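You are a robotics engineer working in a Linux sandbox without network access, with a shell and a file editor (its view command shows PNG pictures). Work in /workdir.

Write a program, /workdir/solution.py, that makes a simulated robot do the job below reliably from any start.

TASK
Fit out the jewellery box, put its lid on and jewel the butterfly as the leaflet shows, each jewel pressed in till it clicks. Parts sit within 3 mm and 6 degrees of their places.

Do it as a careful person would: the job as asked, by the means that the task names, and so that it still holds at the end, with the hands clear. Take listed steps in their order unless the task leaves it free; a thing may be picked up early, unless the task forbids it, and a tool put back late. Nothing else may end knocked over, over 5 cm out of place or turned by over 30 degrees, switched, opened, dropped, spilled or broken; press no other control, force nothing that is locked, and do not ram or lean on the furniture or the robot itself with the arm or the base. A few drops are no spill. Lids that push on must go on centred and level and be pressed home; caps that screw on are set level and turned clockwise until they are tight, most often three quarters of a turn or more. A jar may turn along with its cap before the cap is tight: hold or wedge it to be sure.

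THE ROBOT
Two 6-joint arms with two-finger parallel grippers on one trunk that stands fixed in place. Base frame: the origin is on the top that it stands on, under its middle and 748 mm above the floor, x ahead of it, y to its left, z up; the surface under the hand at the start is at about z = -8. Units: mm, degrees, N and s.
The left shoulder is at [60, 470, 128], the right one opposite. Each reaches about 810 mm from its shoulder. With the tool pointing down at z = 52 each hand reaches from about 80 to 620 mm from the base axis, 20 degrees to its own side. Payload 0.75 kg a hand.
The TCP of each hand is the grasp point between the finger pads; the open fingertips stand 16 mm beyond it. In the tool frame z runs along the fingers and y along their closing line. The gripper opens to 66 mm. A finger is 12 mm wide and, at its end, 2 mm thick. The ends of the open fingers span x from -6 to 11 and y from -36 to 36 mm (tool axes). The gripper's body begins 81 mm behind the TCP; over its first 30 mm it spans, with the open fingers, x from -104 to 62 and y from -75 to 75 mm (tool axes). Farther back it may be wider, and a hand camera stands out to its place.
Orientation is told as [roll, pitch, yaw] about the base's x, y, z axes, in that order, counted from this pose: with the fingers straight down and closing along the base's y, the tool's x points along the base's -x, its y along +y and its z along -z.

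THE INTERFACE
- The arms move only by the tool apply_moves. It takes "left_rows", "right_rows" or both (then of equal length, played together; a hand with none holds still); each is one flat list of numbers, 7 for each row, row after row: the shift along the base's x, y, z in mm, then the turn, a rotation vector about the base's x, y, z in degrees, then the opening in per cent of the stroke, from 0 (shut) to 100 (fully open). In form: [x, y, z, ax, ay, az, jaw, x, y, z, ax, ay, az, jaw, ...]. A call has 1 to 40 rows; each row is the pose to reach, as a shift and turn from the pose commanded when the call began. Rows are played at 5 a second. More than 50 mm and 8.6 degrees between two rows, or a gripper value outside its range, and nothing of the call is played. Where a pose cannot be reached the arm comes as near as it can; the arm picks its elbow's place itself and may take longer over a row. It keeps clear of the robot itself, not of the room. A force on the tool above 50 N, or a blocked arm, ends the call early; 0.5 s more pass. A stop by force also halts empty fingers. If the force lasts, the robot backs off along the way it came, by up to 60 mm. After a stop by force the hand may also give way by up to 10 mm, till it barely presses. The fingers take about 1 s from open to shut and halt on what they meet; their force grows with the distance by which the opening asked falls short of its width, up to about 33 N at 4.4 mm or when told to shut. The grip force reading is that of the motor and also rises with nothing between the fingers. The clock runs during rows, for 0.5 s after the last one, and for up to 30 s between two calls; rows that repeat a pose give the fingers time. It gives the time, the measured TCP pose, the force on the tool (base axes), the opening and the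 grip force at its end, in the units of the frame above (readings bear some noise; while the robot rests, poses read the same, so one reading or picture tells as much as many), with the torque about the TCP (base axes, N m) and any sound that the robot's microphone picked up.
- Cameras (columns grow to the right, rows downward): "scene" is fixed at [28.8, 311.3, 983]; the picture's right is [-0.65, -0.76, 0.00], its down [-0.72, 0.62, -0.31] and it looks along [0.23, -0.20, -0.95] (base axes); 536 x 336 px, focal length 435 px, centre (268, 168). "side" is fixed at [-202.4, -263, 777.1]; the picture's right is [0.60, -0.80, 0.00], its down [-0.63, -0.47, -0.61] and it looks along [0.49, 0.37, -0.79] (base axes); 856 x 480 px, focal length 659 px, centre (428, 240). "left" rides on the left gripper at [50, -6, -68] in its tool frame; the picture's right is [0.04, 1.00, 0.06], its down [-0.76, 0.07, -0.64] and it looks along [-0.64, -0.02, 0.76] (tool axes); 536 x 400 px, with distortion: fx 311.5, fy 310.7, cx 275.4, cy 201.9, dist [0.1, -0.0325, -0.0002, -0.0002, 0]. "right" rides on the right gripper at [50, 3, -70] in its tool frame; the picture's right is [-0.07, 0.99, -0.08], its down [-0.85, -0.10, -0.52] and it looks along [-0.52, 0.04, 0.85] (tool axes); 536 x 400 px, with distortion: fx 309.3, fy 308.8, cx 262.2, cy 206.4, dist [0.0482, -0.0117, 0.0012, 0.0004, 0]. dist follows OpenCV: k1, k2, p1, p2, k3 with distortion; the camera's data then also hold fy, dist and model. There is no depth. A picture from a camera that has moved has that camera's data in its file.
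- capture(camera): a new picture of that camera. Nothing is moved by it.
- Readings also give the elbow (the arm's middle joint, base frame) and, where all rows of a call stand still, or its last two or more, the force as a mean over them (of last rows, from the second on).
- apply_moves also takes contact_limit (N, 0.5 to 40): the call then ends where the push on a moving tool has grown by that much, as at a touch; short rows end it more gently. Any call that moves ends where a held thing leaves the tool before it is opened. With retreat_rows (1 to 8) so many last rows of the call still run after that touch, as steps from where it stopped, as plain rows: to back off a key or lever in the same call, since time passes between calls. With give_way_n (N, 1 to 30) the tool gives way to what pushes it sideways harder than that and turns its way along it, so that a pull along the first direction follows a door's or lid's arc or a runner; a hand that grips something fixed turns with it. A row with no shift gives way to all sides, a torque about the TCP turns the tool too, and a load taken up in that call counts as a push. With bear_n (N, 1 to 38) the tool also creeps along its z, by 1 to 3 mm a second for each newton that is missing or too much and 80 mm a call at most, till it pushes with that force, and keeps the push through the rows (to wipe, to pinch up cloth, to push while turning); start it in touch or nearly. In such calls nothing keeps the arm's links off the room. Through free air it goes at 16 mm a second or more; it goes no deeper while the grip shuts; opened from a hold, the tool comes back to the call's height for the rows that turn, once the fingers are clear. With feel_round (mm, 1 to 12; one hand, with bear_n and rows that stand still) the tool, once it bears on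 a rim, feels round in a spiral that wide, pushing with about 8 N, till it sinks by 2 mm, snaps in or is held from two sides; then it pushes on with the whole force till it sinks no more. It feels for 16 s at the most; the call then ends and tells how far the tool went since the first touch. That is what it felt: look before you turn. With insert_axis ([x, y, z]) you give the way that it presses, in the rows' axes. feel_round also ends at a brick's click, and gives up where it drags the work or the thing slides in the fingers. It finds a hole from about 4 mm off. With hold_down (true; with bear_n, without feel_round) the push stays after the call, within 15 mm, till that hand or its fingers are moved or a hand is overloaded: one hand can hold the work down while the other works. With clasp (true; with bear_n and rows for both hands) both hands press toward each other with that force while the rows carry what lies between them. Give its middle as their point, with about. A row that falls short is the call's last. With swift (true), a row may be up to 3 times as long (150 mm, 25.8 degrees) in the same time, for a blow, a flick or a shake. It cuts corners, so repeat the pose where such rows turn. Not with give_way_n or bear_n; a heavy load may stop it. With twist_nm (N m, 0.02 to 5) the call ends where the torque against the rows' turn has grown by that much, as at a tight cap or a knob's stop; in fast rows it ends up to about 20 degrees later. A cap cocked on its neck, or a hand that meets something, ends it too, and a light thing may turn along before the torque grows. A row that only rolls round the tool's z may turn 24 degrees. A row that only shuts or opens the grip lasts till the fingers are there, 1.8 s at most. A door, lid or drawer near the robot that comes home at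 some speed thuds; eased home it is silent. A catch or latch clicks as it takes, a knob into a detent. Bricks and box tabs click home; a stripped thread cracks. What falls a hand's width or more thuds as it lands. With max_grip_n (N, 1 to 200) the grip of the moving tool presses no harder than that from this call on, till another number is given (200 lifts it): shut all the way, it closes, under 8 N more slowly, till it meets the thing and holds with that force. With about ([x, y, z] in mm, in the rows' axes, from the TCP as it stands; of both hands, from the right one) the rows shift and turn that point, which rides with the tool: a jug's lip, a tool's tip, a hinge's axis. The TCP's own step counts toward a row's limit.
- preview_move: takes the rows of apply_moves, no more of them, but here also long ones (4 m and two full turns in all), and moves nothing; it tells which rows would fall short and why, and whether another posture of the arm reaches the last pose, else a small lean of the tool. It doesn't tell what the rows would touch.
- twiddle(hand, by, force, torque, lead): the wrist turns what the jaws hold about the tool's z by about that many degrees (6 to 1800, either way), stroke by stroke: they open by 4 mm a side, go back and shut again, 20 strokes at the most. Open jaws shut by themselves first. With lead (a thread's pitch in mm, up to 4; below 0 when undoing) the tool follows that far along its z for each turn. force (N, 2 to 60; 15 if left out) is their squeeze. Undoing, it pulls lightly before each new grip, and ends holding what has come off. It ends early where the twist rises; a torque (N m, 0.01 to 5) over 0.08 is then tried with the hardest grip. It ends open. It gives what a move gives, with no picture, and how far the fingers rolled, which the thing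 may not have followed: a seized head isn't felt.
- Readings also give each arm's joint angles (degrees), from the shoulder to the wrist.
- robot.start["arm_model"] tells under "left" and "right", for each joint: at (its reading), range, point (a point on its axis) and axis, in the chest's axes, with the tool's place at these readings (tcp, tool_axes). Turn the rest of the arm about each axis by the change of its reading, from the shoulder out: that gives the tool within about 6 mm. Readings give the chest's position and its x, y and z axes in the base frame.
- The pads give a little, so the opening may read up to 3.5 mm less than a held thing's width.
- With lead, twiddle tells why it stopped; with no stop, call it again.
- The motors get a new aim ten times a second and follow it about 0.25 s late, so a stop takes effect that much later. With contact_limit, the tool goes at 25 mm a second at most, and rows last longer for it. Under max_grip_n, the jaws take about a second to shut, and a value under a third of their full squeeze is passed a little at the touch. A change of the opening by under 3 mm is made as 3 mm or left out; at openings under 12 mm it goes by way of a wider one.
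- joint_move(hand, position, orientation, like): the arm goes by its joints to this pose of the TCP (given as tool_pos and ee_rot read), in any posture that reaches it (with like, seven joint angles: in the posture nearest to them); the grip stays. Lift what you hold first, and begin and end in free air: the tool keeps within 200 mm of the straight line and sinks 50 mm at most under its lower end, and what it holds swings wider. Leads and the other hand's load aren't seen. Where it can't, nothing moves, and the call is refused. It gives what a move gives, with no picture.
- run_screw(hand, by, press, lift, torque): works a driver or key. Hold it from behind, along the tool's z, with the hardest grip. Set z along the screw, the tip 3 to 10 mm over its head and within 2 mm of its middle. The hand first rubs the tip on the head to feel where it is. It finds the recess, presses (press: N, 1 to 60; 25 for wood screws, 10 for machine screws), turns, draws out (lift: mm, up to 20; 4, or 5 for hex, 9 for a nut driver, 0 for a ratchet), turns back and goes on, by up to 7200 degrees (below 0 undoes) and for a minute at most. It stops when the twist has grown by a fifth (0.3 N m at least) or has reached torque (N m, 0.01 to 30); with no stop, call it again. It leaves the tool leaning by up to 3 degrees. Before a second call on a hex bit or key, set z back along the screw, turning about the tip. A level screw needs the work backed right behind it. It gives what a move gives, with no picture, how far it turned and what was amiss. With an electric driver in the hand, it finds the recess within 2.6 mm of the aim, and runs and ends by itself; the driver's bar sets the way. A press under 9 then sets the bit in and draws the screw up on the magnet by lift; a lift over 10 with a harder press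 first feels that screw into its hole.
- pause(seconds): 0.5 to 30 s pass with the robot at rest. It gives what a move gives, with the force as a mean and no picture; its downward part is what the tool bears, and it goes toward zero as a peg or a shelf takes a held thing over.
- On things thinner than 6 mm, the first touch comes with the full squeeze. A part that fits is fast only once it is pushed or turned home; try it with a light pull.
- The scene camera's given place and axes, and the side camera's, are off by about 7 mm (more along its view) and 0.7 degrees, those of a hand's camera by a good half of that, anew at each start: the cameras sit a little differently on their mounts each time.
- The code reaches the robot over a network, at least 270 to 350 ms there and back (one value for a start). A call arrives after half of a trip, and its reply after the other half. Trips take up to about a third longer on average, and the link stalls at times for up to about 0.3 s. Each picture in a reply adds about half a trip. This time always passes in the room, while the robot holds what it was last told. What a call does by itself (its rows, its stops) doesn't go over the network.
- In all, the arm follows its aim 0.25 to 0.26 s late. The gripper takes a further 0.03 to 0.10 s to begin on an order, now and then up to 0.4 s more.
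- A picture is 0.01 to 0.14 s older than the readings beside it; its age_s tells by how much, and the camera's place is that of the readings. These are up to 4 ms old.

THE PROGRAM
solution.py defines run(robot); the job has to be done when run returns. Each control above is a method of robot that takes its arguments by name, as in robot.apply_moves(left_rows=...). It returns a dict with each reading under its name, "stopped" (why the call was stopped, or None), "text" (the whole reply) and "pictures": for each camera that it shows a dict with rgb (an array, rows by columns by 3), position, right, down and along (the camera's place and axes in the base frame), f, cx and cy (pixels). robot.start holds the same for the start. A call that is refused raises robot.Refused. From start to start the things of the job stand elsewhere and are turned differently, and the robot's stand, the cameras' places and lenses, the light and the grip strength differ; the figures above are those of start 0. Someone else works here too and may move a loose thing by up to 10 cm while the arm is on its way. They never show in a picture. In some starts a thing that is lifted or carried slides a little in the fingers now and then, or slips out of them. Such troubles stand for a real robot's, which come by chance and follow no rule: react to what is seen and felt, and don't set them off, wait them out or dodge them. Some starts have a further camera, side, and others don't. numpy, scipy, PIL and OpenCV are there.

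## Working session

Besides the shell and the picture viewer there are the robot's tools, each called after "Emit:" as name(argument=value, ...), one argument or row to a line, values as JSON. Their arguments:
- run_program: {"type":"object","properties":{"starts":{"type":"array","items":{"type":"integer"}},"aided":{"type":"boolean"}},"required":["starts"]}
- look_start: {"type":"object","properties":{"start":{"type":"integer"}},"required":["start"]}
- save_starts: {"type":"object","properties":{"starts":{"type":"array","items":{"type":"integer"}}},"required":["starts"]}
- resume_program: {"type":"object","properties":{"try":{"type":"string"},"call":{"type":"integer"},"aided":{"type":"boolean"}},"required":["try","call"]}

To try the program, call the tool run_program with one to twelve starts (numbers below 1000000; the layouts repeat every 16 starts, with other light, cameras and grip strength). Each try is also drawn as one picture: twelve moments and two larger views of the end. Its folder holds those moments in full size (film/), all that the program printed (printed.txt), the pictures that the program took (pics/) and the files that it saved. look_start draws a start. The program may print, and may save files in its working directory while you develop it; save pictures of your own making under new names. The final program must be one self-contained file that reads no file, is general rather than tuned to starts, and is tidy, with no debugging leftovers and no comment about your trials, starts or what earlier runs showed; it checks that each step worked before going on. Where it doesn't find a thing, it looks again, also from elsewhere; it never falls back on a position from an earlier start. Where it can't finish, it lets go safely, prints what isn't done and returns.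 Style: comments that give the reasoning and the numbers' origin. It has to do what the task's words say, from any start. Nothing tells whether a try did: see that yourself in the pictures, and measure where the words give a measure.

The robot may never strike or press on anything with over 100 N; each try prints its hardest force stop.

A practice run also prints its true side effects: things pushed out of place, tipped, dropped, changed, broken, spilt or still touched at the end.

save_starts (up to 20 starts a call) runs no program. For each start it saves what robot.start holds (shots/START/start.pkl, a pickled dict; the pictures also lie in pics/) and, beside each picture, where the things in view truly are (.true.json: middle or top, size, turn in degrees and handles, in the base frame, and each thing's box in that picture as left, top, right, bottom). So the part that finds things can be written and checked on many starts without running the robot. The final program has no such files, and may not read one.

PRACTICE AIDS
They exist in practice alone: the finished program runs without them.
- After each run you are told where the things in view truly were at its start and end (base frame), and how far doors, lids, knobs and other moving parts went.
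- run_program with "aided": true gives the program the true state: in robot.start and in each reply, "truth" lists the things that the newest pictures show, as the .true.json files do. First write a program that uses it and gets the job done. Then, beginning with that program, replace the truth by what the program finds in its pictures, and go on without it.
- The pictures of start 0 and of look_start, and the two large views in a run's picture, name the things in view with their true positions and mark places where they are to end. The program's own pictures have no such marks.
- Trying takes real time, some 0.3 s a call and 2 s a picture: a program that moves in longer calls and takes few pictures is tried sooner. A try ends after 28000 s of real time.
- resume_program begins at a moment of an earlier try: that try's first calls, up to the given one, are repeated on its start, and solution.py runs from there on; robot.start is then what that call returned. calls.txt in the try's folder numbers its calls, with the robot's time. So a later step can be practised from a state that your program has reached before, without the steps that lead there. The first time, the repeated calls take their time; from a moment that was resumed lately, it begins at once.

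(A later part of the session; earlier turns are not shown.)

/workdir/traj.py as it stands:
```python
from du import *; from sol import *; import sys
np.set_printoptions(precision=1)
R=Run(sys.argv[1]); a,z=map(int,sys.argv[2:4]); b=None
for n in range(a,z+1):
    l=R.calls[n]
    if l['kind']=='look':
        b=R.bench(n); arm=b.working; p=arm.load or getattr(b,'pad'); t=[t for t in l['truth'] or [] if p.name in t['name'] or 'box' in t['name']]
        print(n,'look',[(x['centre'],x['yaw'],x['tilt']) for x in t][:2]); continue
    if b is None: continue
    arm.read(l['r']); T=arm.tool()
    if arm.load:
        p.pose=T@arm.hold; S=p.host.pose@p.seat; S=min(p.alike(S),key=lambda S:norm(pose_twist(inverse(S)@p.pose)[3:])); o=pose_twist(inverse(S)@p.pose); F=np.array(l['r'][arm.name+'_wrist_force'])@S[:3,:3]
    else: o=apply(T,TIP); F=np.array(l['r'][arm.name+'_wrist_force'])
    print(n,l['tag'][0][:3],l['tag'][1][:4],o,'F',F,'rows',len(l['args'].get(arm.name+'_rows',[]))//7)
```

```bash
cd /workdir && cat src/45_things.py
```

```text
# ---------------------------------------------------------------------------------------------
# The things on the bench: how each is recognised, gripped and seated.
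# ---------------------------------------------------------------------------------------------

COARSE, FINE = (16, 10, 6, 3, 2, 2), (8, 5, 3, 2, 2)       # reaches of a fit, in pixels
JEWELS = {"small pink jewel": (SMALL, PINK), "small teal jewel": (SMALL, TEAL), "small blue jewel": (SMALL, BLUE),
          "large teal jewel": (LARGE, TEAL), "large purple jewel": (LARGE, PURPLE)}


def best_fit(fits, least_share):
    """The fit that explains the most edges, with a fine for those that it misses; None if all are poor."""
    return max((fit for fit in fits if fit.share > least_share and fit.found > 10),
               key=lambda fit: fit.found * (1 - 0.4 / fit.share), default=None)


class Thing:
    """A thing with edges for the camera, and blocks (lowest corner, highest corner) to keep clear of."""

    rounding = 0.0
    height_doubt = 0.3           # against that of its place

    def __init__(self, name, blocks):
        self.name, self.blocks = name, np.array(blocks, float)
        self.hull = np.vstack([grid(*block.T) for block in self.blocks])
        self.pose, self.lost = None, True
        self.guests = []         # the parts that are seated in it

    def bare(self, edges, eye):
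        """Those of its edges that its guests do not hide."""
        return unhidden(edges, eye, [bounds(apply(part.seat, part.hull), 1) for part in self.guests])

    def distances(self, points):
        """How far each point is from each block; below zero it is inside."""
        local = apply(inverse(self.pose), points).reshape(-1, 1, 3)
        out = np.maximum(self.blocks[:, 0] - local, local - self.blocks[:, 1])
        aside = norm(out[..., :2].clip(0)) + out[..., :2].max(2).clip(None, 0) - self.rounding
        out = np.stack([aside, out[..., 2]], -1)
        return norm(out.clip(0)) + out.max(2).clip(None, 0)

    def track(self, views, doubt, least_share=0.6):
        """Correct its place by about so many mm, and its yaw by half as many degrees. False if it is not there."""
        spread = np.array([1, 1, self.height_doubt, 0.01, 0.01, 0.5]) * doubt
        fits = [fit_pose(views, self.edges, self.pose, spread, reaches, axes=pose(R=self.pose[:3, :3].T))
                for reaches in ([COARSE, FINE] if doubt > 2 else [FINE])]
        # Where few edges show, the long reach may catch a wrong one: so a jump has to explain clearly more of them.
        fit = max(fits, key=lambda fit: fit.share - 0.01 * norm(fit.values[:2]))
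        if not best_fit([fit], least_share):
            return False
        self.pose = fit.pose
        return True


class Box(Thing):
    def __init__(self):
        super().__init__("box", BOX_BLOCKS)

    def edges(self, eye):
        return self.bare(box_edges(eye), eye)

    def clasp_votes(self, view):
        """Above zero if the picture shows the bright clasp on the -y wall or bare wood on the other."""
        votes = 0.0
        for side in (1, -1):
            wall = grid((-6, 0, 6, -36, -30, -24, 24, 30, 36), (-side * (BOX_Y + 1),), (31, 35, 39))
            pixels = view.project(apply(self.pose, wall)).reshape(3, -1, 2)
            eye = apply(inverse(self.pose), view.pose[:3, 3]) - wall.mean(0)
            seen = view.shows(pixels).all(1)
            if angle_between(eye, -side * Y) < 75 and seen[0] and seen[1:].any():
                middle, *beside = sample(view.rgb, pixels[seen])[..., 1].mean(1)
                votes += side * np.clip(middle / (np.mean(beside) + 1e-6) - 1.25, -0.2, 0.2)
        return votes


class Board(Thing):
    edges = staticmethod(board_edges)

    def __init__(self):
        super().__init__("board", [((-BOARD_X, -BOARD_Y, 0), (BOARD_X, BOARD_Y, BOARD_TOP))])


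class Grasp:
    """The tool's pose in a part's frame: spun about the part's z, rolled, and leant about the closing line."""

    def __init__(self, tip, spin, lean, width, cost=0.0, roll=0.0):
        R = rot_z(spin) @ rot(X * roll) @ rot_y(lean) @ FINGERS_DOWN
        self.pose, self.lean, self.width, self.cost = pose(tip - R @ TIP, R), lean, width, cost


class Part(Thing):
    """A thing that has to be brought to its seat, a pose in the frame of its host."""

    host = seat = None
    pressed, pushes, doubtful = False, 0, False
    nudges = np.outer((0, 0, 1.5, -1.5), X)  # where it does not go in, it is tried again, then to the sides
    symmetry = (0, 180)          # turns about its z that make no difference
    least_share = 0.8            # of its edges that have to be seen to recognise it
    look_from = 160.0
    sight_lines = (-Z, -Z)       # the ways to look at it, in its own frame
    most_lean = 30               # of the fingers, while they seat it
    drop = 0.0                   # it is let go this far over its seat
    guided = (-4.5, 3.5)         # if it stops between these heights over that, it has found its way in
    press = 16.0                 # N to push it home with
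    leeway = (2.5, 2.5, 2.5, 4, 2, 3)        # how far it may be seen off its seat, along and about its own axes
    in_seat = 0                  # beyond its leeway but within this, it is pushed into place and not taken out

    def __init__(self, name, blocks):
        super().__init__(name, blocks)
        self.kinds = [name]

    @property
    def done(self):
        return self.host is not None and self in self.host.guests

    @property
    def pose(self):
        """Once it is seated, it and its host move as one."""
        return self.host.pose @ self.seat if self.done else self.loose_pose

    @pose.setter
    def pose(self, T):
        if self.done:
            self.host.pose = T @ inverse(self.seat)
        self.loose_pose = T

    def alike(self, T):
        return [T @ pose(R=rot_z(yaw)) for yaw in self.symmetry]

    def off_seat(self):
        """Shift and turn from its seat."""
        return min((pose_twist(inverse(T) @ self.pose) for T in self.alike(self.host.pose @ self.seat)),
                   key=lambda off: norm(off[3:]))

    def within(self, limits):
        return (np.abs(self.off_seat()) < limits).all()

    def way_in(self, seat):
        """Stretches of poses over its seat, in that frame; after each it is felt whether the part went along."""
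        return [[pose(Z * 9.7), pose(Z * 6.7)]]          # a jewel's peg and the lid's lip are 6 mm deep

    def turns_left(self, tilt):
        """How many more times it has to be turned over if it is let go at this tilt."""
        return 0 if tilt < 1 else np.inf

    def held_edges(self, grip, gap):
        return self.edges

    def in_hand(self, view, grip, fresh):
        """A fit of how it sits in the fingers. The grip has the tool's axes and lies where the fingers press.

        One picture can hardly tell a shift across the fingers from one along them. A fresh grip errs across them;
        later on, the part can have slid toward their tips or swivelled.
        """
        spread, shifts = np.array(self.slack, float), (2 * X, -2 * X)
        if not fresh:
            spread[[0, 2]], shifts = (0.25 * spread[0], 3), (4 * Z, -4 * Z)
        starts = [0 * X, *shifts, *np.outer((2.5, -2.5), spread * np.eye(6)[4])]
        fitted = partial(fit_pose, [view], self.held_edges(grip, view.gap), self.pose, spread, axes=grip)
        return max(fitted(FINE), fitted(COARSE, starts), key=lambda fit: fit.score)

    def in_host(self, views):
        """A fit of it in its seat or lodged over that, where the box and the other parts hide much of it; or None."""
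        def fitted(edges, place, spread, reaches):
            def showing(eye):
                own = edges(eye)
                return unhidden((apply(place, own[0]), *own), apply(place, eye), blocks)[1:]

            return fit_pose(views, showing, self.host.pose @ place, spread, reaches)

        blocks = [*self.host.blocks] + [bounds(apply(part.seat, part.hull)) for part in self.host.guests]
        return (best_fit([fitted(self.seated_edges, self.seat, (2, 2, 1, 0.5, 0.3, 2), FINE)], 0.9 * self.least_share)
                or best_fit([fitted(self.edges, self.seat @ T, (3, 2, 4, 4, 4, 2), COARSE) for T in self.lodgings()],
                            self.least_share))


class Divider(Part):
    look_from = 200.0
    sight_lines = ((0, 0.45, -1), (0, -0.45, -1))
    nudges = np.outer((0, 0, 2, -2), Y)
    guided = (-4.5, 6)
    press = 12.0
    slack = (2, 0.3, 1, 0.5, 1.5, 1)
    leeway, in_seat = (3, 2.5, 3, 4, 2, 3), (4, 3, 10, 6, 6, 3)

    def __init__(self, name, half):
        super().__init__(name, [np.outer((-1, 1), (half, DIVIDER_HALF, DIVIDER_TOP))])
        self.half = half

    def way_in(self, seat):
        # It has only a millimetre of play, so it goes in aslant, well clear of the wall at its lower end. That end
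        # then leans on the wall while the other end comes down, which therefore cannot miss. Farther down it
        # levels out, or it would wedge, and circles to find its slots.
        rim = BOX_TOP - FLOOR
        entry = [(4.8, 0, rim + 16), (4.8, 0, rim + 12), (-3.6, 0, rim), (-3.6, 0, rim - 3)]
        way = [shifted(self.slanted(np.interp(z, (rim - 17, rim - 3), (0, -8)), 0), (x, y, z))
               for x, y, z in (*entry, *helix(rim - 3.5, rim - 27, 2) * MIRROR_X)]
        return [way[:20], way[20:36], way[36:]]

    def slanted(self, first, second):
        """Its pose over the seat when its two ends are so high."""
        return pose(Z * ((first + second) / 2 - DIVIDER_TOP),
                    rot_y(np.degrees(np.arcsin((first - second) / 2 / self.half)))) @ pose(Z * DIVIDER_TOP)

    def edges(self, eye):
        return divider_edges(self.half)

    seated_edges = edges

    def grasps(self):
        # An end or a notch close to the camera shows how it sits in the fingers. 10 mm deep leaves the
        # fingertips above the clips and the jewels.
        places = (0, -14, 46, -46) if self.half > 70 else (-16, -22, -30, 16, 28)
        return [Grasp((x, 0, DIVIDER_TOP - 10), 0, lean, 2 * DIVIDER_HALF, 0.25 * abs(x - places[self.half < 70]))
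                for x in places for lean in range(-30, 31, 10)]

    def lodgings(self):
        """Each end may be down, on its ribs or on the rim."""
        return [self.slanted(*ends) for ends in itertools.product((0, 14, 28, 40), repeat=2)]

    def recognise(self, views):
        starts = [(x, y, 0, 0, pitch) for x, y, pitch in np.vstack([(0, 0, 0), 7 * np.eye(3), -7 * np.eye(3)])]
        fit = fit_pose(views, self.edges, self.pose, (6, 6, 3, 0.1, 6, 4), COARSE, starts)
        return best_fit([fit], 0.9 * self.least_share)


class Pad(Part):
    edges, seated_edges = staticmethod(pad_edges), staticmethod(partial(pad_edges, in_cell=True))
    least_share = 0.55
    most_lean = 20
    drop = 14.0                  # any lower, the opening fingers would take hold of the dividers beside it
    press = 8.0
    slack = (1.5, 0.2, 1, 0.5, 4, 0.5)
    leeway, in_seat = (1.7, 2.4, 3.5, 5, 5, 5), (6, 5, 9, 12, 12, 10)

    def __init__(self):
        super().__init__("ring pad", [(-PAD_HALVES, PAD_HALVES)])

    def way_in(self, seat):
        # It passes the rim (40) well clear of it, then moves over its cell above the dividers (28). The ribs leave it
        # less than a millimetre to either side, so it circles as it comes down between them.
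        y = 5 * seat[1, 1]
        return [[pose(point) for point in ((0, y, 47), (0, y, 37), Z * 34, *helix(30, 18, 1.6), Z * 17)]]

    def grasps(self):
        found = []
        for spin, lean in itertools.product((0, 90), range(-180, 180, 10)):
            up = (rot_z(spin) @ rot_y(lean))[:, 2]
            surface = 1 / np.abs(up / PAD_HALVES).max()
            found.append(Grasp(up * (surface - 13), spin, lean, 2 * PAD_HALVES[0 if spin else 1]))
        return found

    def held_edges(self, grip, gap):
        def squashed(eye):
            points, directions, signs = pad_edges(eye / scale)
            return points * scale, unit(directions * scale), signs

        # The jaws read about a millimetre less than its width, and it bulges a little.
        scale = np.where(np.abs(grip[:3, 1]) > 0.7, (gap + 1) / 2 / PAD_HALVES, 1.02)
        return squashed

    def lodgings(self):
        """It may stick on its way down, or be tipped toward any side."""
        tips = np.vstack([(0, 0, 0), ring(22, 4), ring(44, 4)])
        return [pose(Z * z, rot(tip)) for tip in tips for z in (8, 16, 24)]

    def turns_left(self, tilt):
        return tilt / 40 if tilt < 30 else 1 + abs(tilt - 90) / 40 if tilt < 115 else np.inf

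    def recognise(self, views):
        places = grid(*[np.arange(-12.5, 13, 2.5)] * 2, (-11, -5, 0, 5, 11)) + self.pose[:3, 3]
        guesses = []
        for face, count in ((np.eye(3), 4), (rot_y(90), 3), (rot(X * 90), 3), (rot_y(180), 2)):
            guesses += match(views, pad_edges, [rot_z(yaw) @ face for yaw in range(0, 360, 11)], places, 1.5)[:count]
        fits = [fit_pose(views, pad_edges, T, (4, 4, 4, 10, 10, 10), COARSE) for T in guesses]
        return best_fit(fits, self.least_share)


class Lid(Part):
    symmetry = (0,)
    look_from = 220.0
    most_lean = 20
    nudges = np.vstack([(0, 0, 0), ring(1.4, 4), ring(2.6, 6)])
    press = 24.0
    slack = (2, 1, 2, 2, 3, 2)               # how far it may be off in the fingers, along and about the tool's axes
    leeway = (150, 150, 2.5, 1.5, 1.2, 60)   # level and at this height, its lip can only be inside the box

    def __init__(self):
        super().__init__("lid", [((-BOX_X, -BOX_Y, -LID_FACE), (BOX_X, BOX_Y, 0)), HANDLE_BLOCK])

    def edges(self, eye):
        return self.bare(lid_edges(eye), eye)

    def grasps(self):
        return [Grasp(Z * (4 + abs(lean) / 12), spin, lean, 15) for spin in (90, 270) for lean in range(-20, 21, 10)]

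    def recognise(self, views):
        return best_fit([fit_pose(views, self.edges, self.pose, (8, 8, 5, 4, 4, 4), (24,) + COARSE)], 0.75)


class Jewel(Part):
    """A jewel, or a spot that may be one. Its kinds are those that it could still turn out to be."""

    symmetry = range(0, 360, 15)
    height_doubt = 0.05          # a quarter of a pixel in its size would already be a millimetre
    look_from = 140.0
    most_lean = 10
    guided = (-8, 3.5)
    press = 44.0
    slack = (1.2, 0.3, 0.3, 0.3, 0.5, 0.1)
    leeway = (4, 4, 5, 8, 8, 180)            # its click tells the rest

    def __init__(self, kinds, T):
        super().__init__("jewel", [((0, 0, -BEZEL), (0, 0, 2 * BEZEL))])
        self.pose, self.lost = T, False
        self.narrow_to(kinds)

    def narrow_to(self, kinds):
        self.kinds = kinds
        radii, colours = zip(*[JEWELS[kind] for kind in kinds])
        self.rounding, self.colour = max(radii), colours[0] if len(set(colours)) == 1 else ANY
        self.hull = np.vstack([ring(PEG_RADIUS - 0.5, 16, -PEG_END), ring(0.96 * self.rounding, 24, -BEZEL),
                               ring(self.rounding, 24, BEZEL), ring(self.rounding / 2, 8, BEZEL + self.rounding / 2)])

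    def distances(self, points):
        """A grey spot may be no jewel at all, so it is kept clear of but never bars the way."""
        return super().distances(points).clip(1 if len(self.kinds) == len(JEWELS) else -np.inf)

    def near(self, others, distance):
        return any(norm((self.pose - other.pose)[:3, 3]) < distance for other in others)

    def edges(self, eye):
        """Seen aslant from above, the far facets mirror what is behind them, so their edge is left out."""
        edges = points, _, signs = jewel_edges(self.rounding, self.colour, eye)
        far = (signs != ANY) & (points[:, :2] @ unit(eye[:2]) < -0.3 * self.rounding)
        return select(edges, ~far) if 27 < angle_between(eye, Z) < 50 and tilt(self.pose) < 20 else edges

    def grasps(self):
        # From above the tips stop short of the bezel's foot; from the side they go well past its widest part.
        found = [Grasp(rot_y(lean)[:, 2] * -(1.7 + 2.3 * np.sin(np.radians(lean)) ** 2), 0, lean, 2 * self.rounding)
                 for lean in range(-180, 180, 5)]
        # If one of its sides is hard against something, it can still be pinched between its peg and its rim or top.
        for roll, lean in itertools.product((45, -45, 90, -90), range(-180, 180, 15)):
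            _, across, up = (rot(X * roll) @ rot_y(lean)).T
            low, high = np.sort(self.hull @ across)[[0, -1]]
            found.append(Grasp(across * (low + high) / 2 - 6.5 * up, 0, lean, high - low, 40, roll))
        return found

    def turns_left(self, tilt):
        # Up to 55 degrees it falls onto peg and rim, up to 105 onto its side, and beyond that back onto its crown.
        return 0 if tilt < 1 else 1 + abs(tilt - 35) / 200 if tilt < 52 else 2 + (max(tilt - 95, 0) / 10) ** 2

    def in_host(self, views):
        """Once it has clicked, it need only be seen standing there."""
        fit = fit_pose(views, self.edges, self.host.pose @ self.seat, (1.5, 1.5, 1, 0.01, 0.01, 0.01), FINE)
        return best_fit([fit], 0.6) if self.pressed else None

    def recognise(self, views):
        places = grid(*[np.arange(-10.5, 11, 1.5)] * 2, (-6, -3, 0, 3)) + self.pose[:3, 3]
        fits = {kind: max(jewel_fits(views, places, *JEWELS[kind]), key=lambda fit: fit.worth) for kind in self.kinds}
        best = max(fits, key=lambda kind: fits[kind].worth)
        fit = fits[best]
        # Wood and cloth fit up to 0.62 of the edges, a jewel from 0.72 on. On a facet it shows only a sliver of colour.
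        self.doubtful = fit.share > 0.62
        if fit.share < 0.68 or fit.colours < (0.5 if 100 < tilt(fit.pose) < 150 else 0.65):
            return None
        # The farther it is turned over, the less its stone shows; face down it shows only its size.
        least = fit.worth - np.interp(tilt(fit.pose), (50, 100, 120), (0, 0.06, 1))
        self.narrow_to([kind for kind in fits if JEWELS[kind][0] == JEWELS[best][0] and fits[kind].worth >= least])
        return fit


def jewel_fits(views, places, radius, colour):
    """Fits of a jewel that stands, lies on peg and rim, leans on something, or lies on its side, a facet or its top."""
    edges = partial(jewel_edges, radius, colour)
    for slant, loose in ((0, 0), (74 - 3.3 * radius, 3), (68, 5), (93, 2), (132, 6), (180, 0)):
        turns = [rot_z(yaw) @ rot_y(slant) for yaw in range(0, 360, 20 if loose else 360)]
        for T in match(views, edges, turns, places, 0.8)[:2]:
            fit = fit_pose(views, edges, T, (3, 3, 2, 3 * loose + 0.01, loose + 0.01, 0.01), FINE)
            fit.colours = true_colours(views, edges, fit.pose, colour)
            # The metal mirrors its surroundings. So colours count for less than edges, and a standing jewel, whose
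            # bezel hardly shows against the ground, gets a head start.
            fit.worth = fit.share * np.sqrt(fit.colours) * (1 if slant else 1.25)
            yield fit


def true_colours(views, edges, T, colour):
    """For a jewel at this pose: the share of its edges that have the stone's colour, or none, just inside them."""
    right = [0.0]
    for view in views:
        seen = inverse(view.pose) @ T
        points, directions, signs = edges(inverse(seen)[:3, 3])
        pixels, normals = view.trace(seen, points, directions)
        # Colours bleed across an edge, yet a stone may show as no more than a sliver: so two depths are tried.
        inside = pixels + np.multiply.outer((1.2, 2.6), normals) * view.focal[0] / seen[2, 3]
        tints = {hue: tint(sample(view.rgb, inside), hue) for hue in HUES}
        most = np.max(list(tints.values()), 0)
        stone = (tints[colour] > 0.22) * tints[colour] / most.clip(0.22)
        right += list(np.where(signs == ANY, most[1] < 0.35, stone.max(0))[view.shows(pixels)])
    return np.mean(right)
```

```bash
cd /workdir && sed -n 218,268p runs/028_start171/notes.txt; export OMP_NUM_THREADS=1; python3 traj.py 028_start171 675 690 | tail -40; ls runs/028_start171; 
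```

```text
656 1549s MARK 
656 1549s ===== 11 large teal jewel
660 1557s inspect left True ['large tea'] [286.3 -13.6  12.4] y0 t0 TRUE large tea [285 -14  14] y66 t0 
660 1557s plan left lean 0 at [ 0.   0.  -1.7] cost 13.45 open 34.00 direct 2.0s
665 1578s track jewel 3 True 0.96/64 [ 0.2  1.  -0.  -0.   0.   0. ]
667 1581s track jewel 1 True 0.91/70 [ 0.1 -0.   0.  -0.  -0.   0. ]
670 1590s lower from [0.2 1.1 0.6] to [0.2 1.1 0.6] push 4.60
672 1591s check_hold gap 22.00 0.79/23 [ 0.2 -0.  -0.  -0.   0.1  0. ]  slid [ 0.3 -0.  -0.3] [-0.   0.1  0. ] TRUE large tea [286 -14  14] y66 t0
675 1598s check_hold gap 22.00 1.00/29 [ 0.  -0.1 -0.1 -0.  -0.  -0. ]  slid [ 0.3 -0.1 -0.4] [-0.  0. -0.] TRUE large tea [420 211 118] y20 t0
675 1598s track lid 3 True 1.00/73 [-0.4  0.  -0.2  0.  -0.  -0.1]
677 1602s check_hold gap 22.00 0.93/27 [ 0.  0. -0. -0.  0. -0.]  slid [ 0.4 -0.1 -0.4] [-0.   0.1 -0. ] TRUE large tea [421 212  80] y21 t0
677 1602s track lid 1 True 1.00/52 [ 0.4  0.  -0.  -0.  -0.   0. ]
684 1616s lower from [-0.4  1.   7.3] to [-0.1  1.2  3.8] push 10.50
685 1618s heard: snap
687 1621s check_hold gap 22.00 0.70/23 [ 0.2  0.3  5.5  0.  -0.   0. ]  slid [0.6 0.3 5.1] [-0.  0.  0.] TRUE large tea [421 213 115] y20 t17
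687 1621s track lid 3 FAILED 0.22/15 [ 5.9  0.8  0.3  0.  -0.   0.8]
687 1621s TROUBLE the lid is no longer where it was
688 1625s heard: pop
693 1631s track lid 4 True 1.00/316 [-0.1  0.7  5.8  0.   0.   0. ]
693 1631s locate lid [362.9 206.4  63.2] y-15 t0 TRUE butterfly [364 204  67] y-15 t0
695 1635s check_hold gap 22.00 0.64/21 [ 0.   0.1  1.5  0.  -0.   0. ] UNSEEN slid [0.6 0.3 5.1] [-0.  0.  0.] TRUE large tea [436 224 131] y66 t21
695 1635s track lid 3 True 1.00/98 [-0.6 -0.1  0.3  0.   0.  -0. ]
697 1638s check_hold gap 22.00 0.73/24 [ 0.1  0.1  1.4 -0.  -0.1  0. ]  slid [0.6 0.4 6.5] [-0. -0.  0.] TRUE large tea [434 225  91] y66 t21
697 1638s track lid 1 True 1.00/56 [ 0.3 -0.2 -0.1 -0.  -0.   0.1]
707 1658s lower from [-0.3  0.7  8.4] to [ 0.2  1.5 -2.3] push 16.10
716 1672s press push 46.40 off [ 1.9 -1.5 -3.4] clicks 0
723 1684s track lid 3 True 0.98/243 [ 1.4 -0.7 -0.1 -0.  -0.  -0.3]
723 1684s in_host 0.98/243 [ 1.4 -0.7 -0.1 -0.  -0.  -0.3]
723 1684s inspect left True ['large tea'] [433.4 224.6  71.8] y-100 t29 TRUE large tea [435 222  73] y65 t27 off [ 1.7  0.2  4.   0.2 29.1  4.3]
723 1684s plan left lean 10 at [-0.3  0.  -1.7] cost 12.84 open 29.00 direct 1.2s
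727 1695s track jewel 3 True 0.98/56 [ 0.1  0.8  0.  -0.  -0.  -0. ]
729 1698s track jewel 1 True 0.91/52 [-0.2  0.2  0.   0.   0.   0. ]
733 1709s lower from [-0.9  0.4  0.4] to [-0.9  0.4  0.4] push 4.00
735 1710s check_hold gap 22.00 0.70/31 [-0.1  0.2  0.1  0.   0.2  0. ]  slid [ 0.9  0.2 -0.3] [0.  0.2 0. ] TRUE large tea [435 222  73] y66 t27
738 1716s check_hold gap 22.00 0.76/34 [ 0.1  0.1 -0.1  0.   0.   0. ]  slid [ 0.9  0.3 -0.4] [0.  0.2 0. ] TRUE large tea [435 222 126] y62 t3
738 1716s track lid 3 True 0.99/100 [ 0.1  0.1 -0.   0.   0.   0.1]
740 1720s check_hold gap 22.00 0.84/37 [ 0.3  0.  -0.9 -0.  -0.2 -0. ]  slid [ 1.3  0.4 -1.3] [ 0. -0.  0.] TRUE large tea [436 223  86] y62 t3
740 1720s track lid 1 True 1.00/55 [ 0.   0.  -0.1 -0.   0.  -0. ]
745 1728s heard: snap
747 1732s lower from [0.  0.2 7. ] to [ 0.8  1.4 -0. ] push 17.50
749 1735s press push 9.70 off [ 1.5 -0.7  0.3] clicks 1
756 1748s track lid 3 True 1.00/258 [ 1.2 -1.9  0.2 -0.  -0.  -0.5]
756 1748s in_host 0.99/122 [ 0.1 -0.1 -0.3  0.  -0.   0. ]
756 1748s inspect left True ['large tea'] [435.2 223.8  67.5] y-15 t0 TRUE large tea [437 222  69] y63 t0 off [ 0.1 -0.1 -0.3  0.  -0.   0. ]
756 1748s MARK 
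756 1748s ===== 12 large teal jewel
760 1757s inspect left True ['large tea'] [284.4 -54.9  12.4] y-0 t0 TRUE large tea [283 -56  14] y-82 t0 
760 1757s plan left lean 0 at [ 0.   0.  -1.7] cost 14.48 open 34.00 direct 1.9s
765 1781s track jewel 3 True 0.93/62 [-0.1 -0.2  0.  -0.  -0.  -0. ]
767 1784s track jewel 1 True 0.84/69 [-0.4  0.1  0.   0.  -0.   0. ]
769 1789s lower from [-0.8 -0.1 -0.9] to [-0.8 -0.1 -0.9] push 2.80
675 look [([351.0, 193.0, 23.0], -16.0, 0), ([420.0, 211.0, 118.0], 20.0, 0)]
676 gli trav [ 0.2 -0.3 16.  -0.   0.1 -0.1] F [-0.7  0.8  2.8] rows 10
677 look [([351.0, 193.0, 23.0], -16.0, 0), ([421.0, 212.0, 80.0], 21.0, 0)]
678 gli seat [ 0.6 -0.8 11.1 -0.1  0.   0. ] F [ 1.2 -1.5  4.1] rows 5
679 set seat [ 1.1  0.2 10.  -0.1 -0.2 -0.1] F [0.7 0.4 3.6] rows 9
680 set seat [0.2 0.  9.5 0.2 0.1 0.2] F [-0.5  2.4  3.2] rows 9
681 gli seat [ 0.8 -1.1  7.3 -0.2 -0.1 -0.1] F [ 0.1 -1.   3.8] rows 3
682 gli lowe [ 0.5 -1.4  4.1 -0.1  0.   0.2] F [ 0.8 -2.2  4.6] rows 3
683 gli lowe [ 0.5 -1.4  4.  -0.4 -0.1  0.2] F [ 2.7 -7.2 10.2] rows 4
684 gli lowe [ 0.5 -1.3  3.8 -0.8 -0.3  0.1] F [-3.3  6.  10.5] rows 5
685 gli seat [ 1.4 -0.7 15.6 -0.7 -0.4  0.2] F [-0.4 -0.8 -8.9] rows 7
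686 gli trav [ 1.4  0.9 51.9  0.3 -0.1  0.5] F [ 0.6 -2.3 -8.9] rows 10
687 look [([351.0, 193.0, 23.0], -16.0, 0), ([421.0, 213.0, 115.0], 20.0, 17)]
688 swi trav [-39.5  15.2 225.4  -2.9  13.9   5.3] F [ -9.9  11.3 -11.2] rows 9
689 look [([351.0, 193.0, 23.0], -16.0, 0), ([379.0, 217.0, 289.0], 11.0, 7)]
690 swi trav [-27.2  15.8 132.1  -3.3  13.9   5.7] F [ 0.6 -0.8  5.2] rows 5
calls.txt
film
film.png
log.pkl
notes.txt
pics
printed.txt
solution.py
```

```bash
cd /workdir && cat src/20_arm.py
```

```text
# ---------------------------------------------------------------------------------------------
# The arms.
# ---------------------------------------------------------------------------------------------

class Trouble(Exception):
    """A step went wrong. Whoever catches this looks again and starts the step afresh."""


FINGERS_DOWN = np.diag([-1.0, 1.0, -1.0])
STROKE = 66.0
JOINTS = [0, 1, 3, 4, 5, 6]              # the third of the seven joint readings is a dummy
ELBOW_BEND = 11.23                       # the upper arm leans forward by this at zero (from arm_model)
# From stepping each joint to and fro: its stiffness in N m per degree, and how far friction holds it off its
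# command when it bears no load. The arm sags as if this weight (N) hung on its fingertips.
STIFFNESS = np.array([1.5, 3.2, 3.8, 1.5, 1.5, 0.2])
PLAY = np.array([0.15, 0.1, 0.15, 0.15, 0.27, 0.15])
WEIGHT = 7.0
NEAREST = 170.0                          # any nearer to its own shoulder, the hand would meet the arm's base
TIP = np.array([2.0, 0.0, 16.0])         # between the very ends of the fingers (tool frame)
# The gripper's rails, the bracket on one side of them and the camera on the other.
HAND_POINTS = np.vstack([grid(range(-35, 36, 14), range(-75, 76, 15), (-70,)),
                         grid((-104, -80, -56), (-30, 0, 30), (-81, -140)), grid((40, 55, 70), (-20, 0, 20), (-55,))])


class Arm:
    """One arm: its kinematics, its errors, and moves that make up for its friction."""

    def __init__(self, robot, name):
        self.robot, self.name = robot, name
        model = robot.start["arm_model"][name]
        points = np.array(model["point"])
        self.side = np.sign(model["axis"][0][2])                 # the left arm is the mirror image
        self.shoulder = points[1] + robot.start["chest position"]
        self.upper, self.fore = norm(points[3] - points[1]), norm(points[5] - points[3])
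        self.hand = norm(model["tcp"] - points[5])
        self.limits = (np.array(model["range"])[JOINTS] + (2, -2)).T
        self.errors = np.zeros(18)       # zero errors of the joints, twist of the shoulder, twist of the hand
        self.learnt = np.zeros((2, 6))   # further lag of each joint going up and going down
        self.gains = np.ones(3)          # of its camera's red, green and blue
        self.opening = STROKE
        self.load = self.grasp = self.hold = None    # the part in the fingers, and its pose in the tool's frame
        self.hold_seen = self.clicked = False
        self.read(robot.start)
        self.aim, self.aim_known = self.command(self.q, 0), False
        self.mount = inverse(self.chain(self.q)[0]) @ View(robot.start["pictures"][name]).pose

    def chain(self, q):
        """The tool's pose as the motors tell it, with a point on each joint's axis and that axis."""
        waist = rot_z(self.side * q[0])
        elbow = self.shoulder + (waist @ rot_y(q[1] + ELBOW_BEND))[:, 2] * self.upper
        fore = waist @ rot_y(q[1] + q[2]) @ rot_z(self.side * q[3])
        wrist = elbow + fore[:, 2] * self.fore
        tool = fore @ rot_y(q[4]) @ rot_z(self.side * q[5])
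        axes = [self.side * Z, waist[:, 1], waist[:, 1], self.side * fore[:, 2], fore[:, 1], self.side * tool[:, 2]]
        return pose(wrist + tool[:, 2] * self.hand, tool), [self.shoulder] * 2 + [elbow] + [wrist] * 3, axes

    def unchain(self, T, least_bend=0.0):
        """The joints for such a pose, elbow up and wrist bent down. Out of reach, it comes as near as it can."""
        wrist = T[:3, 3] - T[:3, 2] * self.hand - self.shoulder
        cosine = np.clip((wrist @ wrist - self.upper ** 2 - self.fore ** 2) / (2 * self.upper * self.fore), -1, 1)
        bend = max(np.arccos(cosine), np.radians(least_bend))
        lean = np.arctan2(norm(wrist[:2]), wrist[2]) - np.arctan2(self.fore * np.sin(bend),
                                                                 self.upper + self.fore * cosine)
        M = (rot_z(heading(wrist)) @ rot_y(np.degrees(lean + bend))).T @ T[:3, :3]
        return np.array([self.side * heading(wrist), np.degrees(lean) - ELBOW_BEND, np.degrees(bend) + ELBOW_BEND,
                         self.side * heading(M[:, 2]), angle_between(M[:, 2], Z),
                         self.side * heading((-M[2, 0], M[2, 1]))])

    def tool(self, q=None, errors=None):
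        """Where the fingers truly are at these joint readings."""
        errors = self.errors if errors is None else errors
        T = shifted(self.chain((self.q if q is None else q) + errors[:6])[0], -self.shoulder)
        return shifted(twist_pose(errors[6:12]) @ T @ twist_pose(errors[12:]), self.shoulder)

    def joints_for(self, T, near=None):
        """The readings at which the fingers truly have this pose; if asked, near to others and within the limits."""
        zeros, base, hand = self.errors.reshape(3, 6)
        T = inverse(twist_pose(base)) @ shifted(T, -self.shoulder) @ inverse(twist_pose(hand))
        q = self.unchain(shifted(T, self.shoulder), least_bend=12) - zeros
        return q if near is None else (near + wrap(q - near)).clip(*self.limits)

    def reaches(self, T):
        return norm((self.tool(self.joints_for(T).clip(*self.limits)) - T)[:3, 3]) < 1.5

    def margin(self, T):
        """By how many degrees this pose is clear of the joints' limits; below zero it is out of reach."""
        q = self.joints_for(T)
        clear = np.minimum(q - self.limits[0], self.limits[1] - q)
        own_base = (norm((T[:3, 3] - self.shoulder)[:2]) - NEAREST) / 3
        # The last joint needs some range to spare for corrections. A nearly straight elbow or wrist makes small
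        # moves of the tool into large ones of the joints.
        return min(clear.min(), clear[5] - 6, q[2] - ELBOW_BEND - 22, q[4] - 20, own_base)

    def read(self, reply):
        turn = Rotation.from_euler("xyz", reply[self.name + "_ee_rot"], degrees=True).as_matrix()
        self.q = self.unchain(pose(reply[self.name + "_tool_pos"], turn @ FINGERS_DOWN))
        self.gap = reply[self.name + "_finger_gap"]
        self.push = reply[self.name + "_wrist_force"][2]
        self.reply = reply

    def lowest(self, T):
        """The height of the lowest point of the hand, and of what it holds, at this pose."""
        held = [apply(self.hold, self.load.hull)] if self.load else []
        return apply(T, np.vstack([TIP, HAND_POINTS] + held))[:, 2].min()

    def rehome(self, T):
        """Go to a pose in free air by an absolute command, so that the commanded pose is known."""
        self.aim = self.command(self.joints_for(T, self.q), 0).clip(*self.limits)
        T = self.chain(self.aim)[0]
        turn = Rotation.from_matrix(T[:3, :3] @ FINGERS_DOWN).as_euler("xyz", degrees=True)
        self.read(self.robot.joint_move(hand=self.name, position=T[:3, 3].tolist(), orientation=turn.tolist(),
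                                        like=np.insert(self.aim, 2, 0).tolist()))
        self.aim_known = True

    def play(self, aims, **options):
        """Command these joint angles one after the other, a row each (more where a step is too long)."""
        steps, ahead = [self.aim], list(np.clip(aims, *self.limits))[::-1]
        while ahead:
            twist = pose_twist(inverse(self.chain(steps[-1])[0]) @ self.chain(ahead[-1])[0])
            if norm(twist[:3]) > 48 or norm(twist[3:]) > 8.3:
                ahead.append((steps[-1] + ahead[-1]) / 2)
            else:
                steps.append(ahead.pop())
        for first in range(1, len(steps), 40):
            start, rows = self.chain(self.aim)[0], []
            for aim in steps[first:first + 40]:
                T = self.chain(aim)[0]
                rows += [*(T - start)[:3, 3], *rot_vector(T[:3, :3] @ start[:3, :3].T), 100 * self.opening / STROKE]
            reply = self.robot.apply_moves(**{self.name + "_rows": [float(v) for v in rows]}, **options)
            self.read(reply)
            self.aim = aim
            for sound in re.findall("snap|click|pop", "".join(re.findall("heard.*", reply["text"]))):
                self.clicked = sound != "pop"
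            if reply["stopped"] or "out of reach" in reply["text"]:
                self.aim, self.aim_known = self.q, False
                raise Trouble(f"the {self.name} arm fell short: {reply['stopped'] or 'out of reach'}")

    def command(self, q, way):
        """What to command for the joints to come to these angles, each going its way (+1, -1, or 0 if unknown)."""
        sag = self.yielding(-WEIGHT * Z, q)
        return q - sag + way * (PLAY + 0.6 * np.abs(sag)) - np.abs(way) * np.where(way > 0, *self.learnt)

    def follow(self, path, learn=True):
        """Lead the joints along a path. In free air, what each then falls short by is made up for next time."""
        anchor, way, aims = self.q, np.zeros(6), [self.aim]
        for q in path:
            going = (np.abs(q - anchor) > 0.1) | ((q - anchor) * way > 0)
            way, anchor = np.where(going, np.sign(q - anchor), way), np.where(going, q, anchor)
            aims.append(np.where(going, self.command(q, way), aims[-1]))
        self.play(aims[1:] + aims[-1:])
        if learn:
            self.learnt += 0.35 * np.clip(self.q - path[-1], -0.4, 0.4) * [way > 0, way < 0]
            self.learnt = self.learnt.clip(-0.6, 0.6)

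    def swing(self, up, over, T):
        """A long move by way of two high poses, slowing at the end. Shoulder and elbow flatten the others' arc."""
        def reaches(q):
            tool, points, _ = self.chain(q)
            return ([tool[:3, 3], points[-1]] - self.shoulder) @ rot_z(self.side * q[0]) @ X

        path, goal = [self.q], self.joints_for(T).clip(*self.limits)
        for last in (self.joints_for(up, self.q), self.joints_for(over, goal), goal):
            first = path[-1]
            start, end = self.tool(first), self.tool(last)
            count = round(max(norm((end - start)[:3, 3]) / 38, norm(last - first) / 9) + 0.45)
            for share in np.arange(1, count) / count:
                q, straight = blend(first, last, share), blend(start, end, share)[:3, 3] - self.shoulder
                # Neither fingers nor wrist come nearer to the arm's base than they are at the ends.
                wanted = np.minimum(reaches(first), reaches(last)).clip((norm(straight[:2]), 0))
                for _ in range(2):
                    shift = rot_z(self.side * q[0]) @ X * (wanted - reaches(q)).max()
                    shift[2] = blend(self.lowest(start), self.lowest(end), share) - self.lowest(self.tool(q))
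                    _, shoulder, elbow, *_ = self.unchain(shifted(self.chain(q)[0], shift), least_bend=12) - q
                    q = q + (0, shoulder, elbow, 0, -(shoulder + elbow) * np.cos(np.radians(q[3])), 0)
                path.append(q.clip(*self.limits))
            path += [last] * (count > 0)
        if len(path) > 1:
            self.follow(path[1:-1] + [blend(*path[-2:], 0.75), path[-1]])

    def glide(self, *poses, step=12.0, learn=True):
        """Straight moves of up to so many mm a row. They end slowly, since the joints overshoot a quick stop."""
        path, left = [], 0.0
        for start, end in list(zip((self.tool(), *poses), poses))[::-1]:
            twist = pose_twist(inverse(start) @ end)
            length = rest = max(norm(twist[:3]), 2 * norm(twist[3:]), 0.1)
            while rest > 0:
                path.append(self.joints_for(start @ twist_pose(twist * rest / length), self.q))
                stride = min(step, 1.4 + 0.3 * left)
                rest, left = rest - stride, left + stride
        self.follow(path[::-1], learn)

    def settle(self, T, within=0.7):
        """Get onto a pose. Tiny steps only make the joints stick and slip, so each try is a new, steady run-up."""
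        goal = self.joints_for(T, self.q)
        for _ in range(6):
            miss = apply(T, TIP) - apply(self.tool(), TIP)
            twisted = abs(pose_twist(inverse(self.tool()) @ T)[5]) > 0.7 * within
            if norm(miss * (1, 1, 0.4)) < within and not twisted:
                return
            aside = abs(np.cross(unit(T[:3, 3] - self.shoulder), miss)[2]) > 0.6 * within
            run_up = self.joints_for(shifted(T, Z * 7), goal) - goal + np.array([0.8, 0, 0, -1.4, 0, 0]) * aside
            run_up[5] += 1.4 * (aside or twisted)
            self.follow([goal + run_up * share for share in (0.6, 1, 1, 0.8, 0.6, 0.4, 0.2, 0)])

    def over(self, T):
        """How high the tool is over a pose."""
        return self.tool()[2, 3] - T[2, 3]

    def lower(self, T, least=-4.0):
        """Go down toward a pose, 3 mm at a time, till the tool trails as if something bore it with 4 N."""
        height, give = self.over(T), self.over(self.tool(self.q + self.yielding(-4 * Z, self.q)))
        while least < self.over(T) < height + give:
            height = min(height, self.over(T)) - 3
            self.glide(shifted(T, Z * height), step=2, learn=False)

    def bear(self, force):
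        """Push straight down with about this force (N), by leading each joint by as much as it gives under it."""
        aim = self.command(self.q, 0) + self.yielding(-Z * force, self.q)
        self.play([(self.aim + aim) / 2, aim, aim])

    def jaws(self, opening, **options):
        self.opening = min(opening, STROKE)
        self.play([self.aim] * 2, **options)

    def yielding(self, force, q):
        """How far the joints give way to a force on the fingertips."""
        T, points, axes = self.chain(q + self.errors[:6])
        return np.cross(axes, apply(T, TIP) - points) @ force / 1000 / STIFFNESS

    def look(self):
        view = View(self.robot.capture(camera=self.name)["pictures"][self.name])
        view.arm, view.q, view.gap = self, self.q, self.gap
        view.rgb *= self.gains
        self.register(view)
        if self.load:
            self.load.pose = self.tool() @ self.hold
        return view

    def register(self, view):
        """Give a picture of this hand its true pose, and blank the fingers out."""
        view.pose = self.tool(view.q) @ self.mount
        view.free[:] = 1
        # Behind the outline a finger swells into its carriage, which fills the picture's corner.
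        outline = np.vstack([(24, 90, -38), (22, 40, -38), FINGER, (-32, 8, -64), (-32, 150, -64)]) + Y * view.gap / 2
        for points in (outline, outline * MIRROR_Y):
            chain = line_edges(points, spacing=1.0, closed=True)[0]
            pixels = view.pixels(apply(inverse(self.mount), chain)).round().astype(np.int32)
            cv2.fillPoly(view.free, [pixels], 0)
            cv2.polylines(view.free, [pixels], True, 0, 5)

    def balance(self, views):
        """Take out the colour cast that the fingers show, or teal might pass for blue. Some of it is the table's."""
        colour = np.vstack([view.rgb[cv2.dilate(view.free, np.ones((15, 15))) == 0] for view in views]).mean(0, float)
        self.gains *= (FINGER_COLOUR * colour[1] / colour) ** 0.75

    def fit_mount(self, views):
        """Find the camera's true place on the hand from the fingers' outline; it errs most along its view."""
        targets = [(view, lambda eye, gap=view.gap: finger_edges(gap),
                    lambda twist: inverse(self.mount @ twist_pose(twist))) for view in views]
        for view in views:
            view.free[:] = 1
        spread = np.diag([3, 3, 6, 0.3, 0.3, 0.3]) ** 2
        best = max((fit_edges(targets, spread, (32, 16, 8, 4, 2), np.r_[start, 0, 0, 0])
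                    for start in grid((-3, 3), (0,), (-10, 0, 10))), key=lambda fit: fit.found)
        if best.share < 0.6:
            raise Trouble(f"the {self.name} camera does not see its fingers")
        self.mount = self.mount @ twist_pose(best.values)
        for view in views:
            self.register(view)
```

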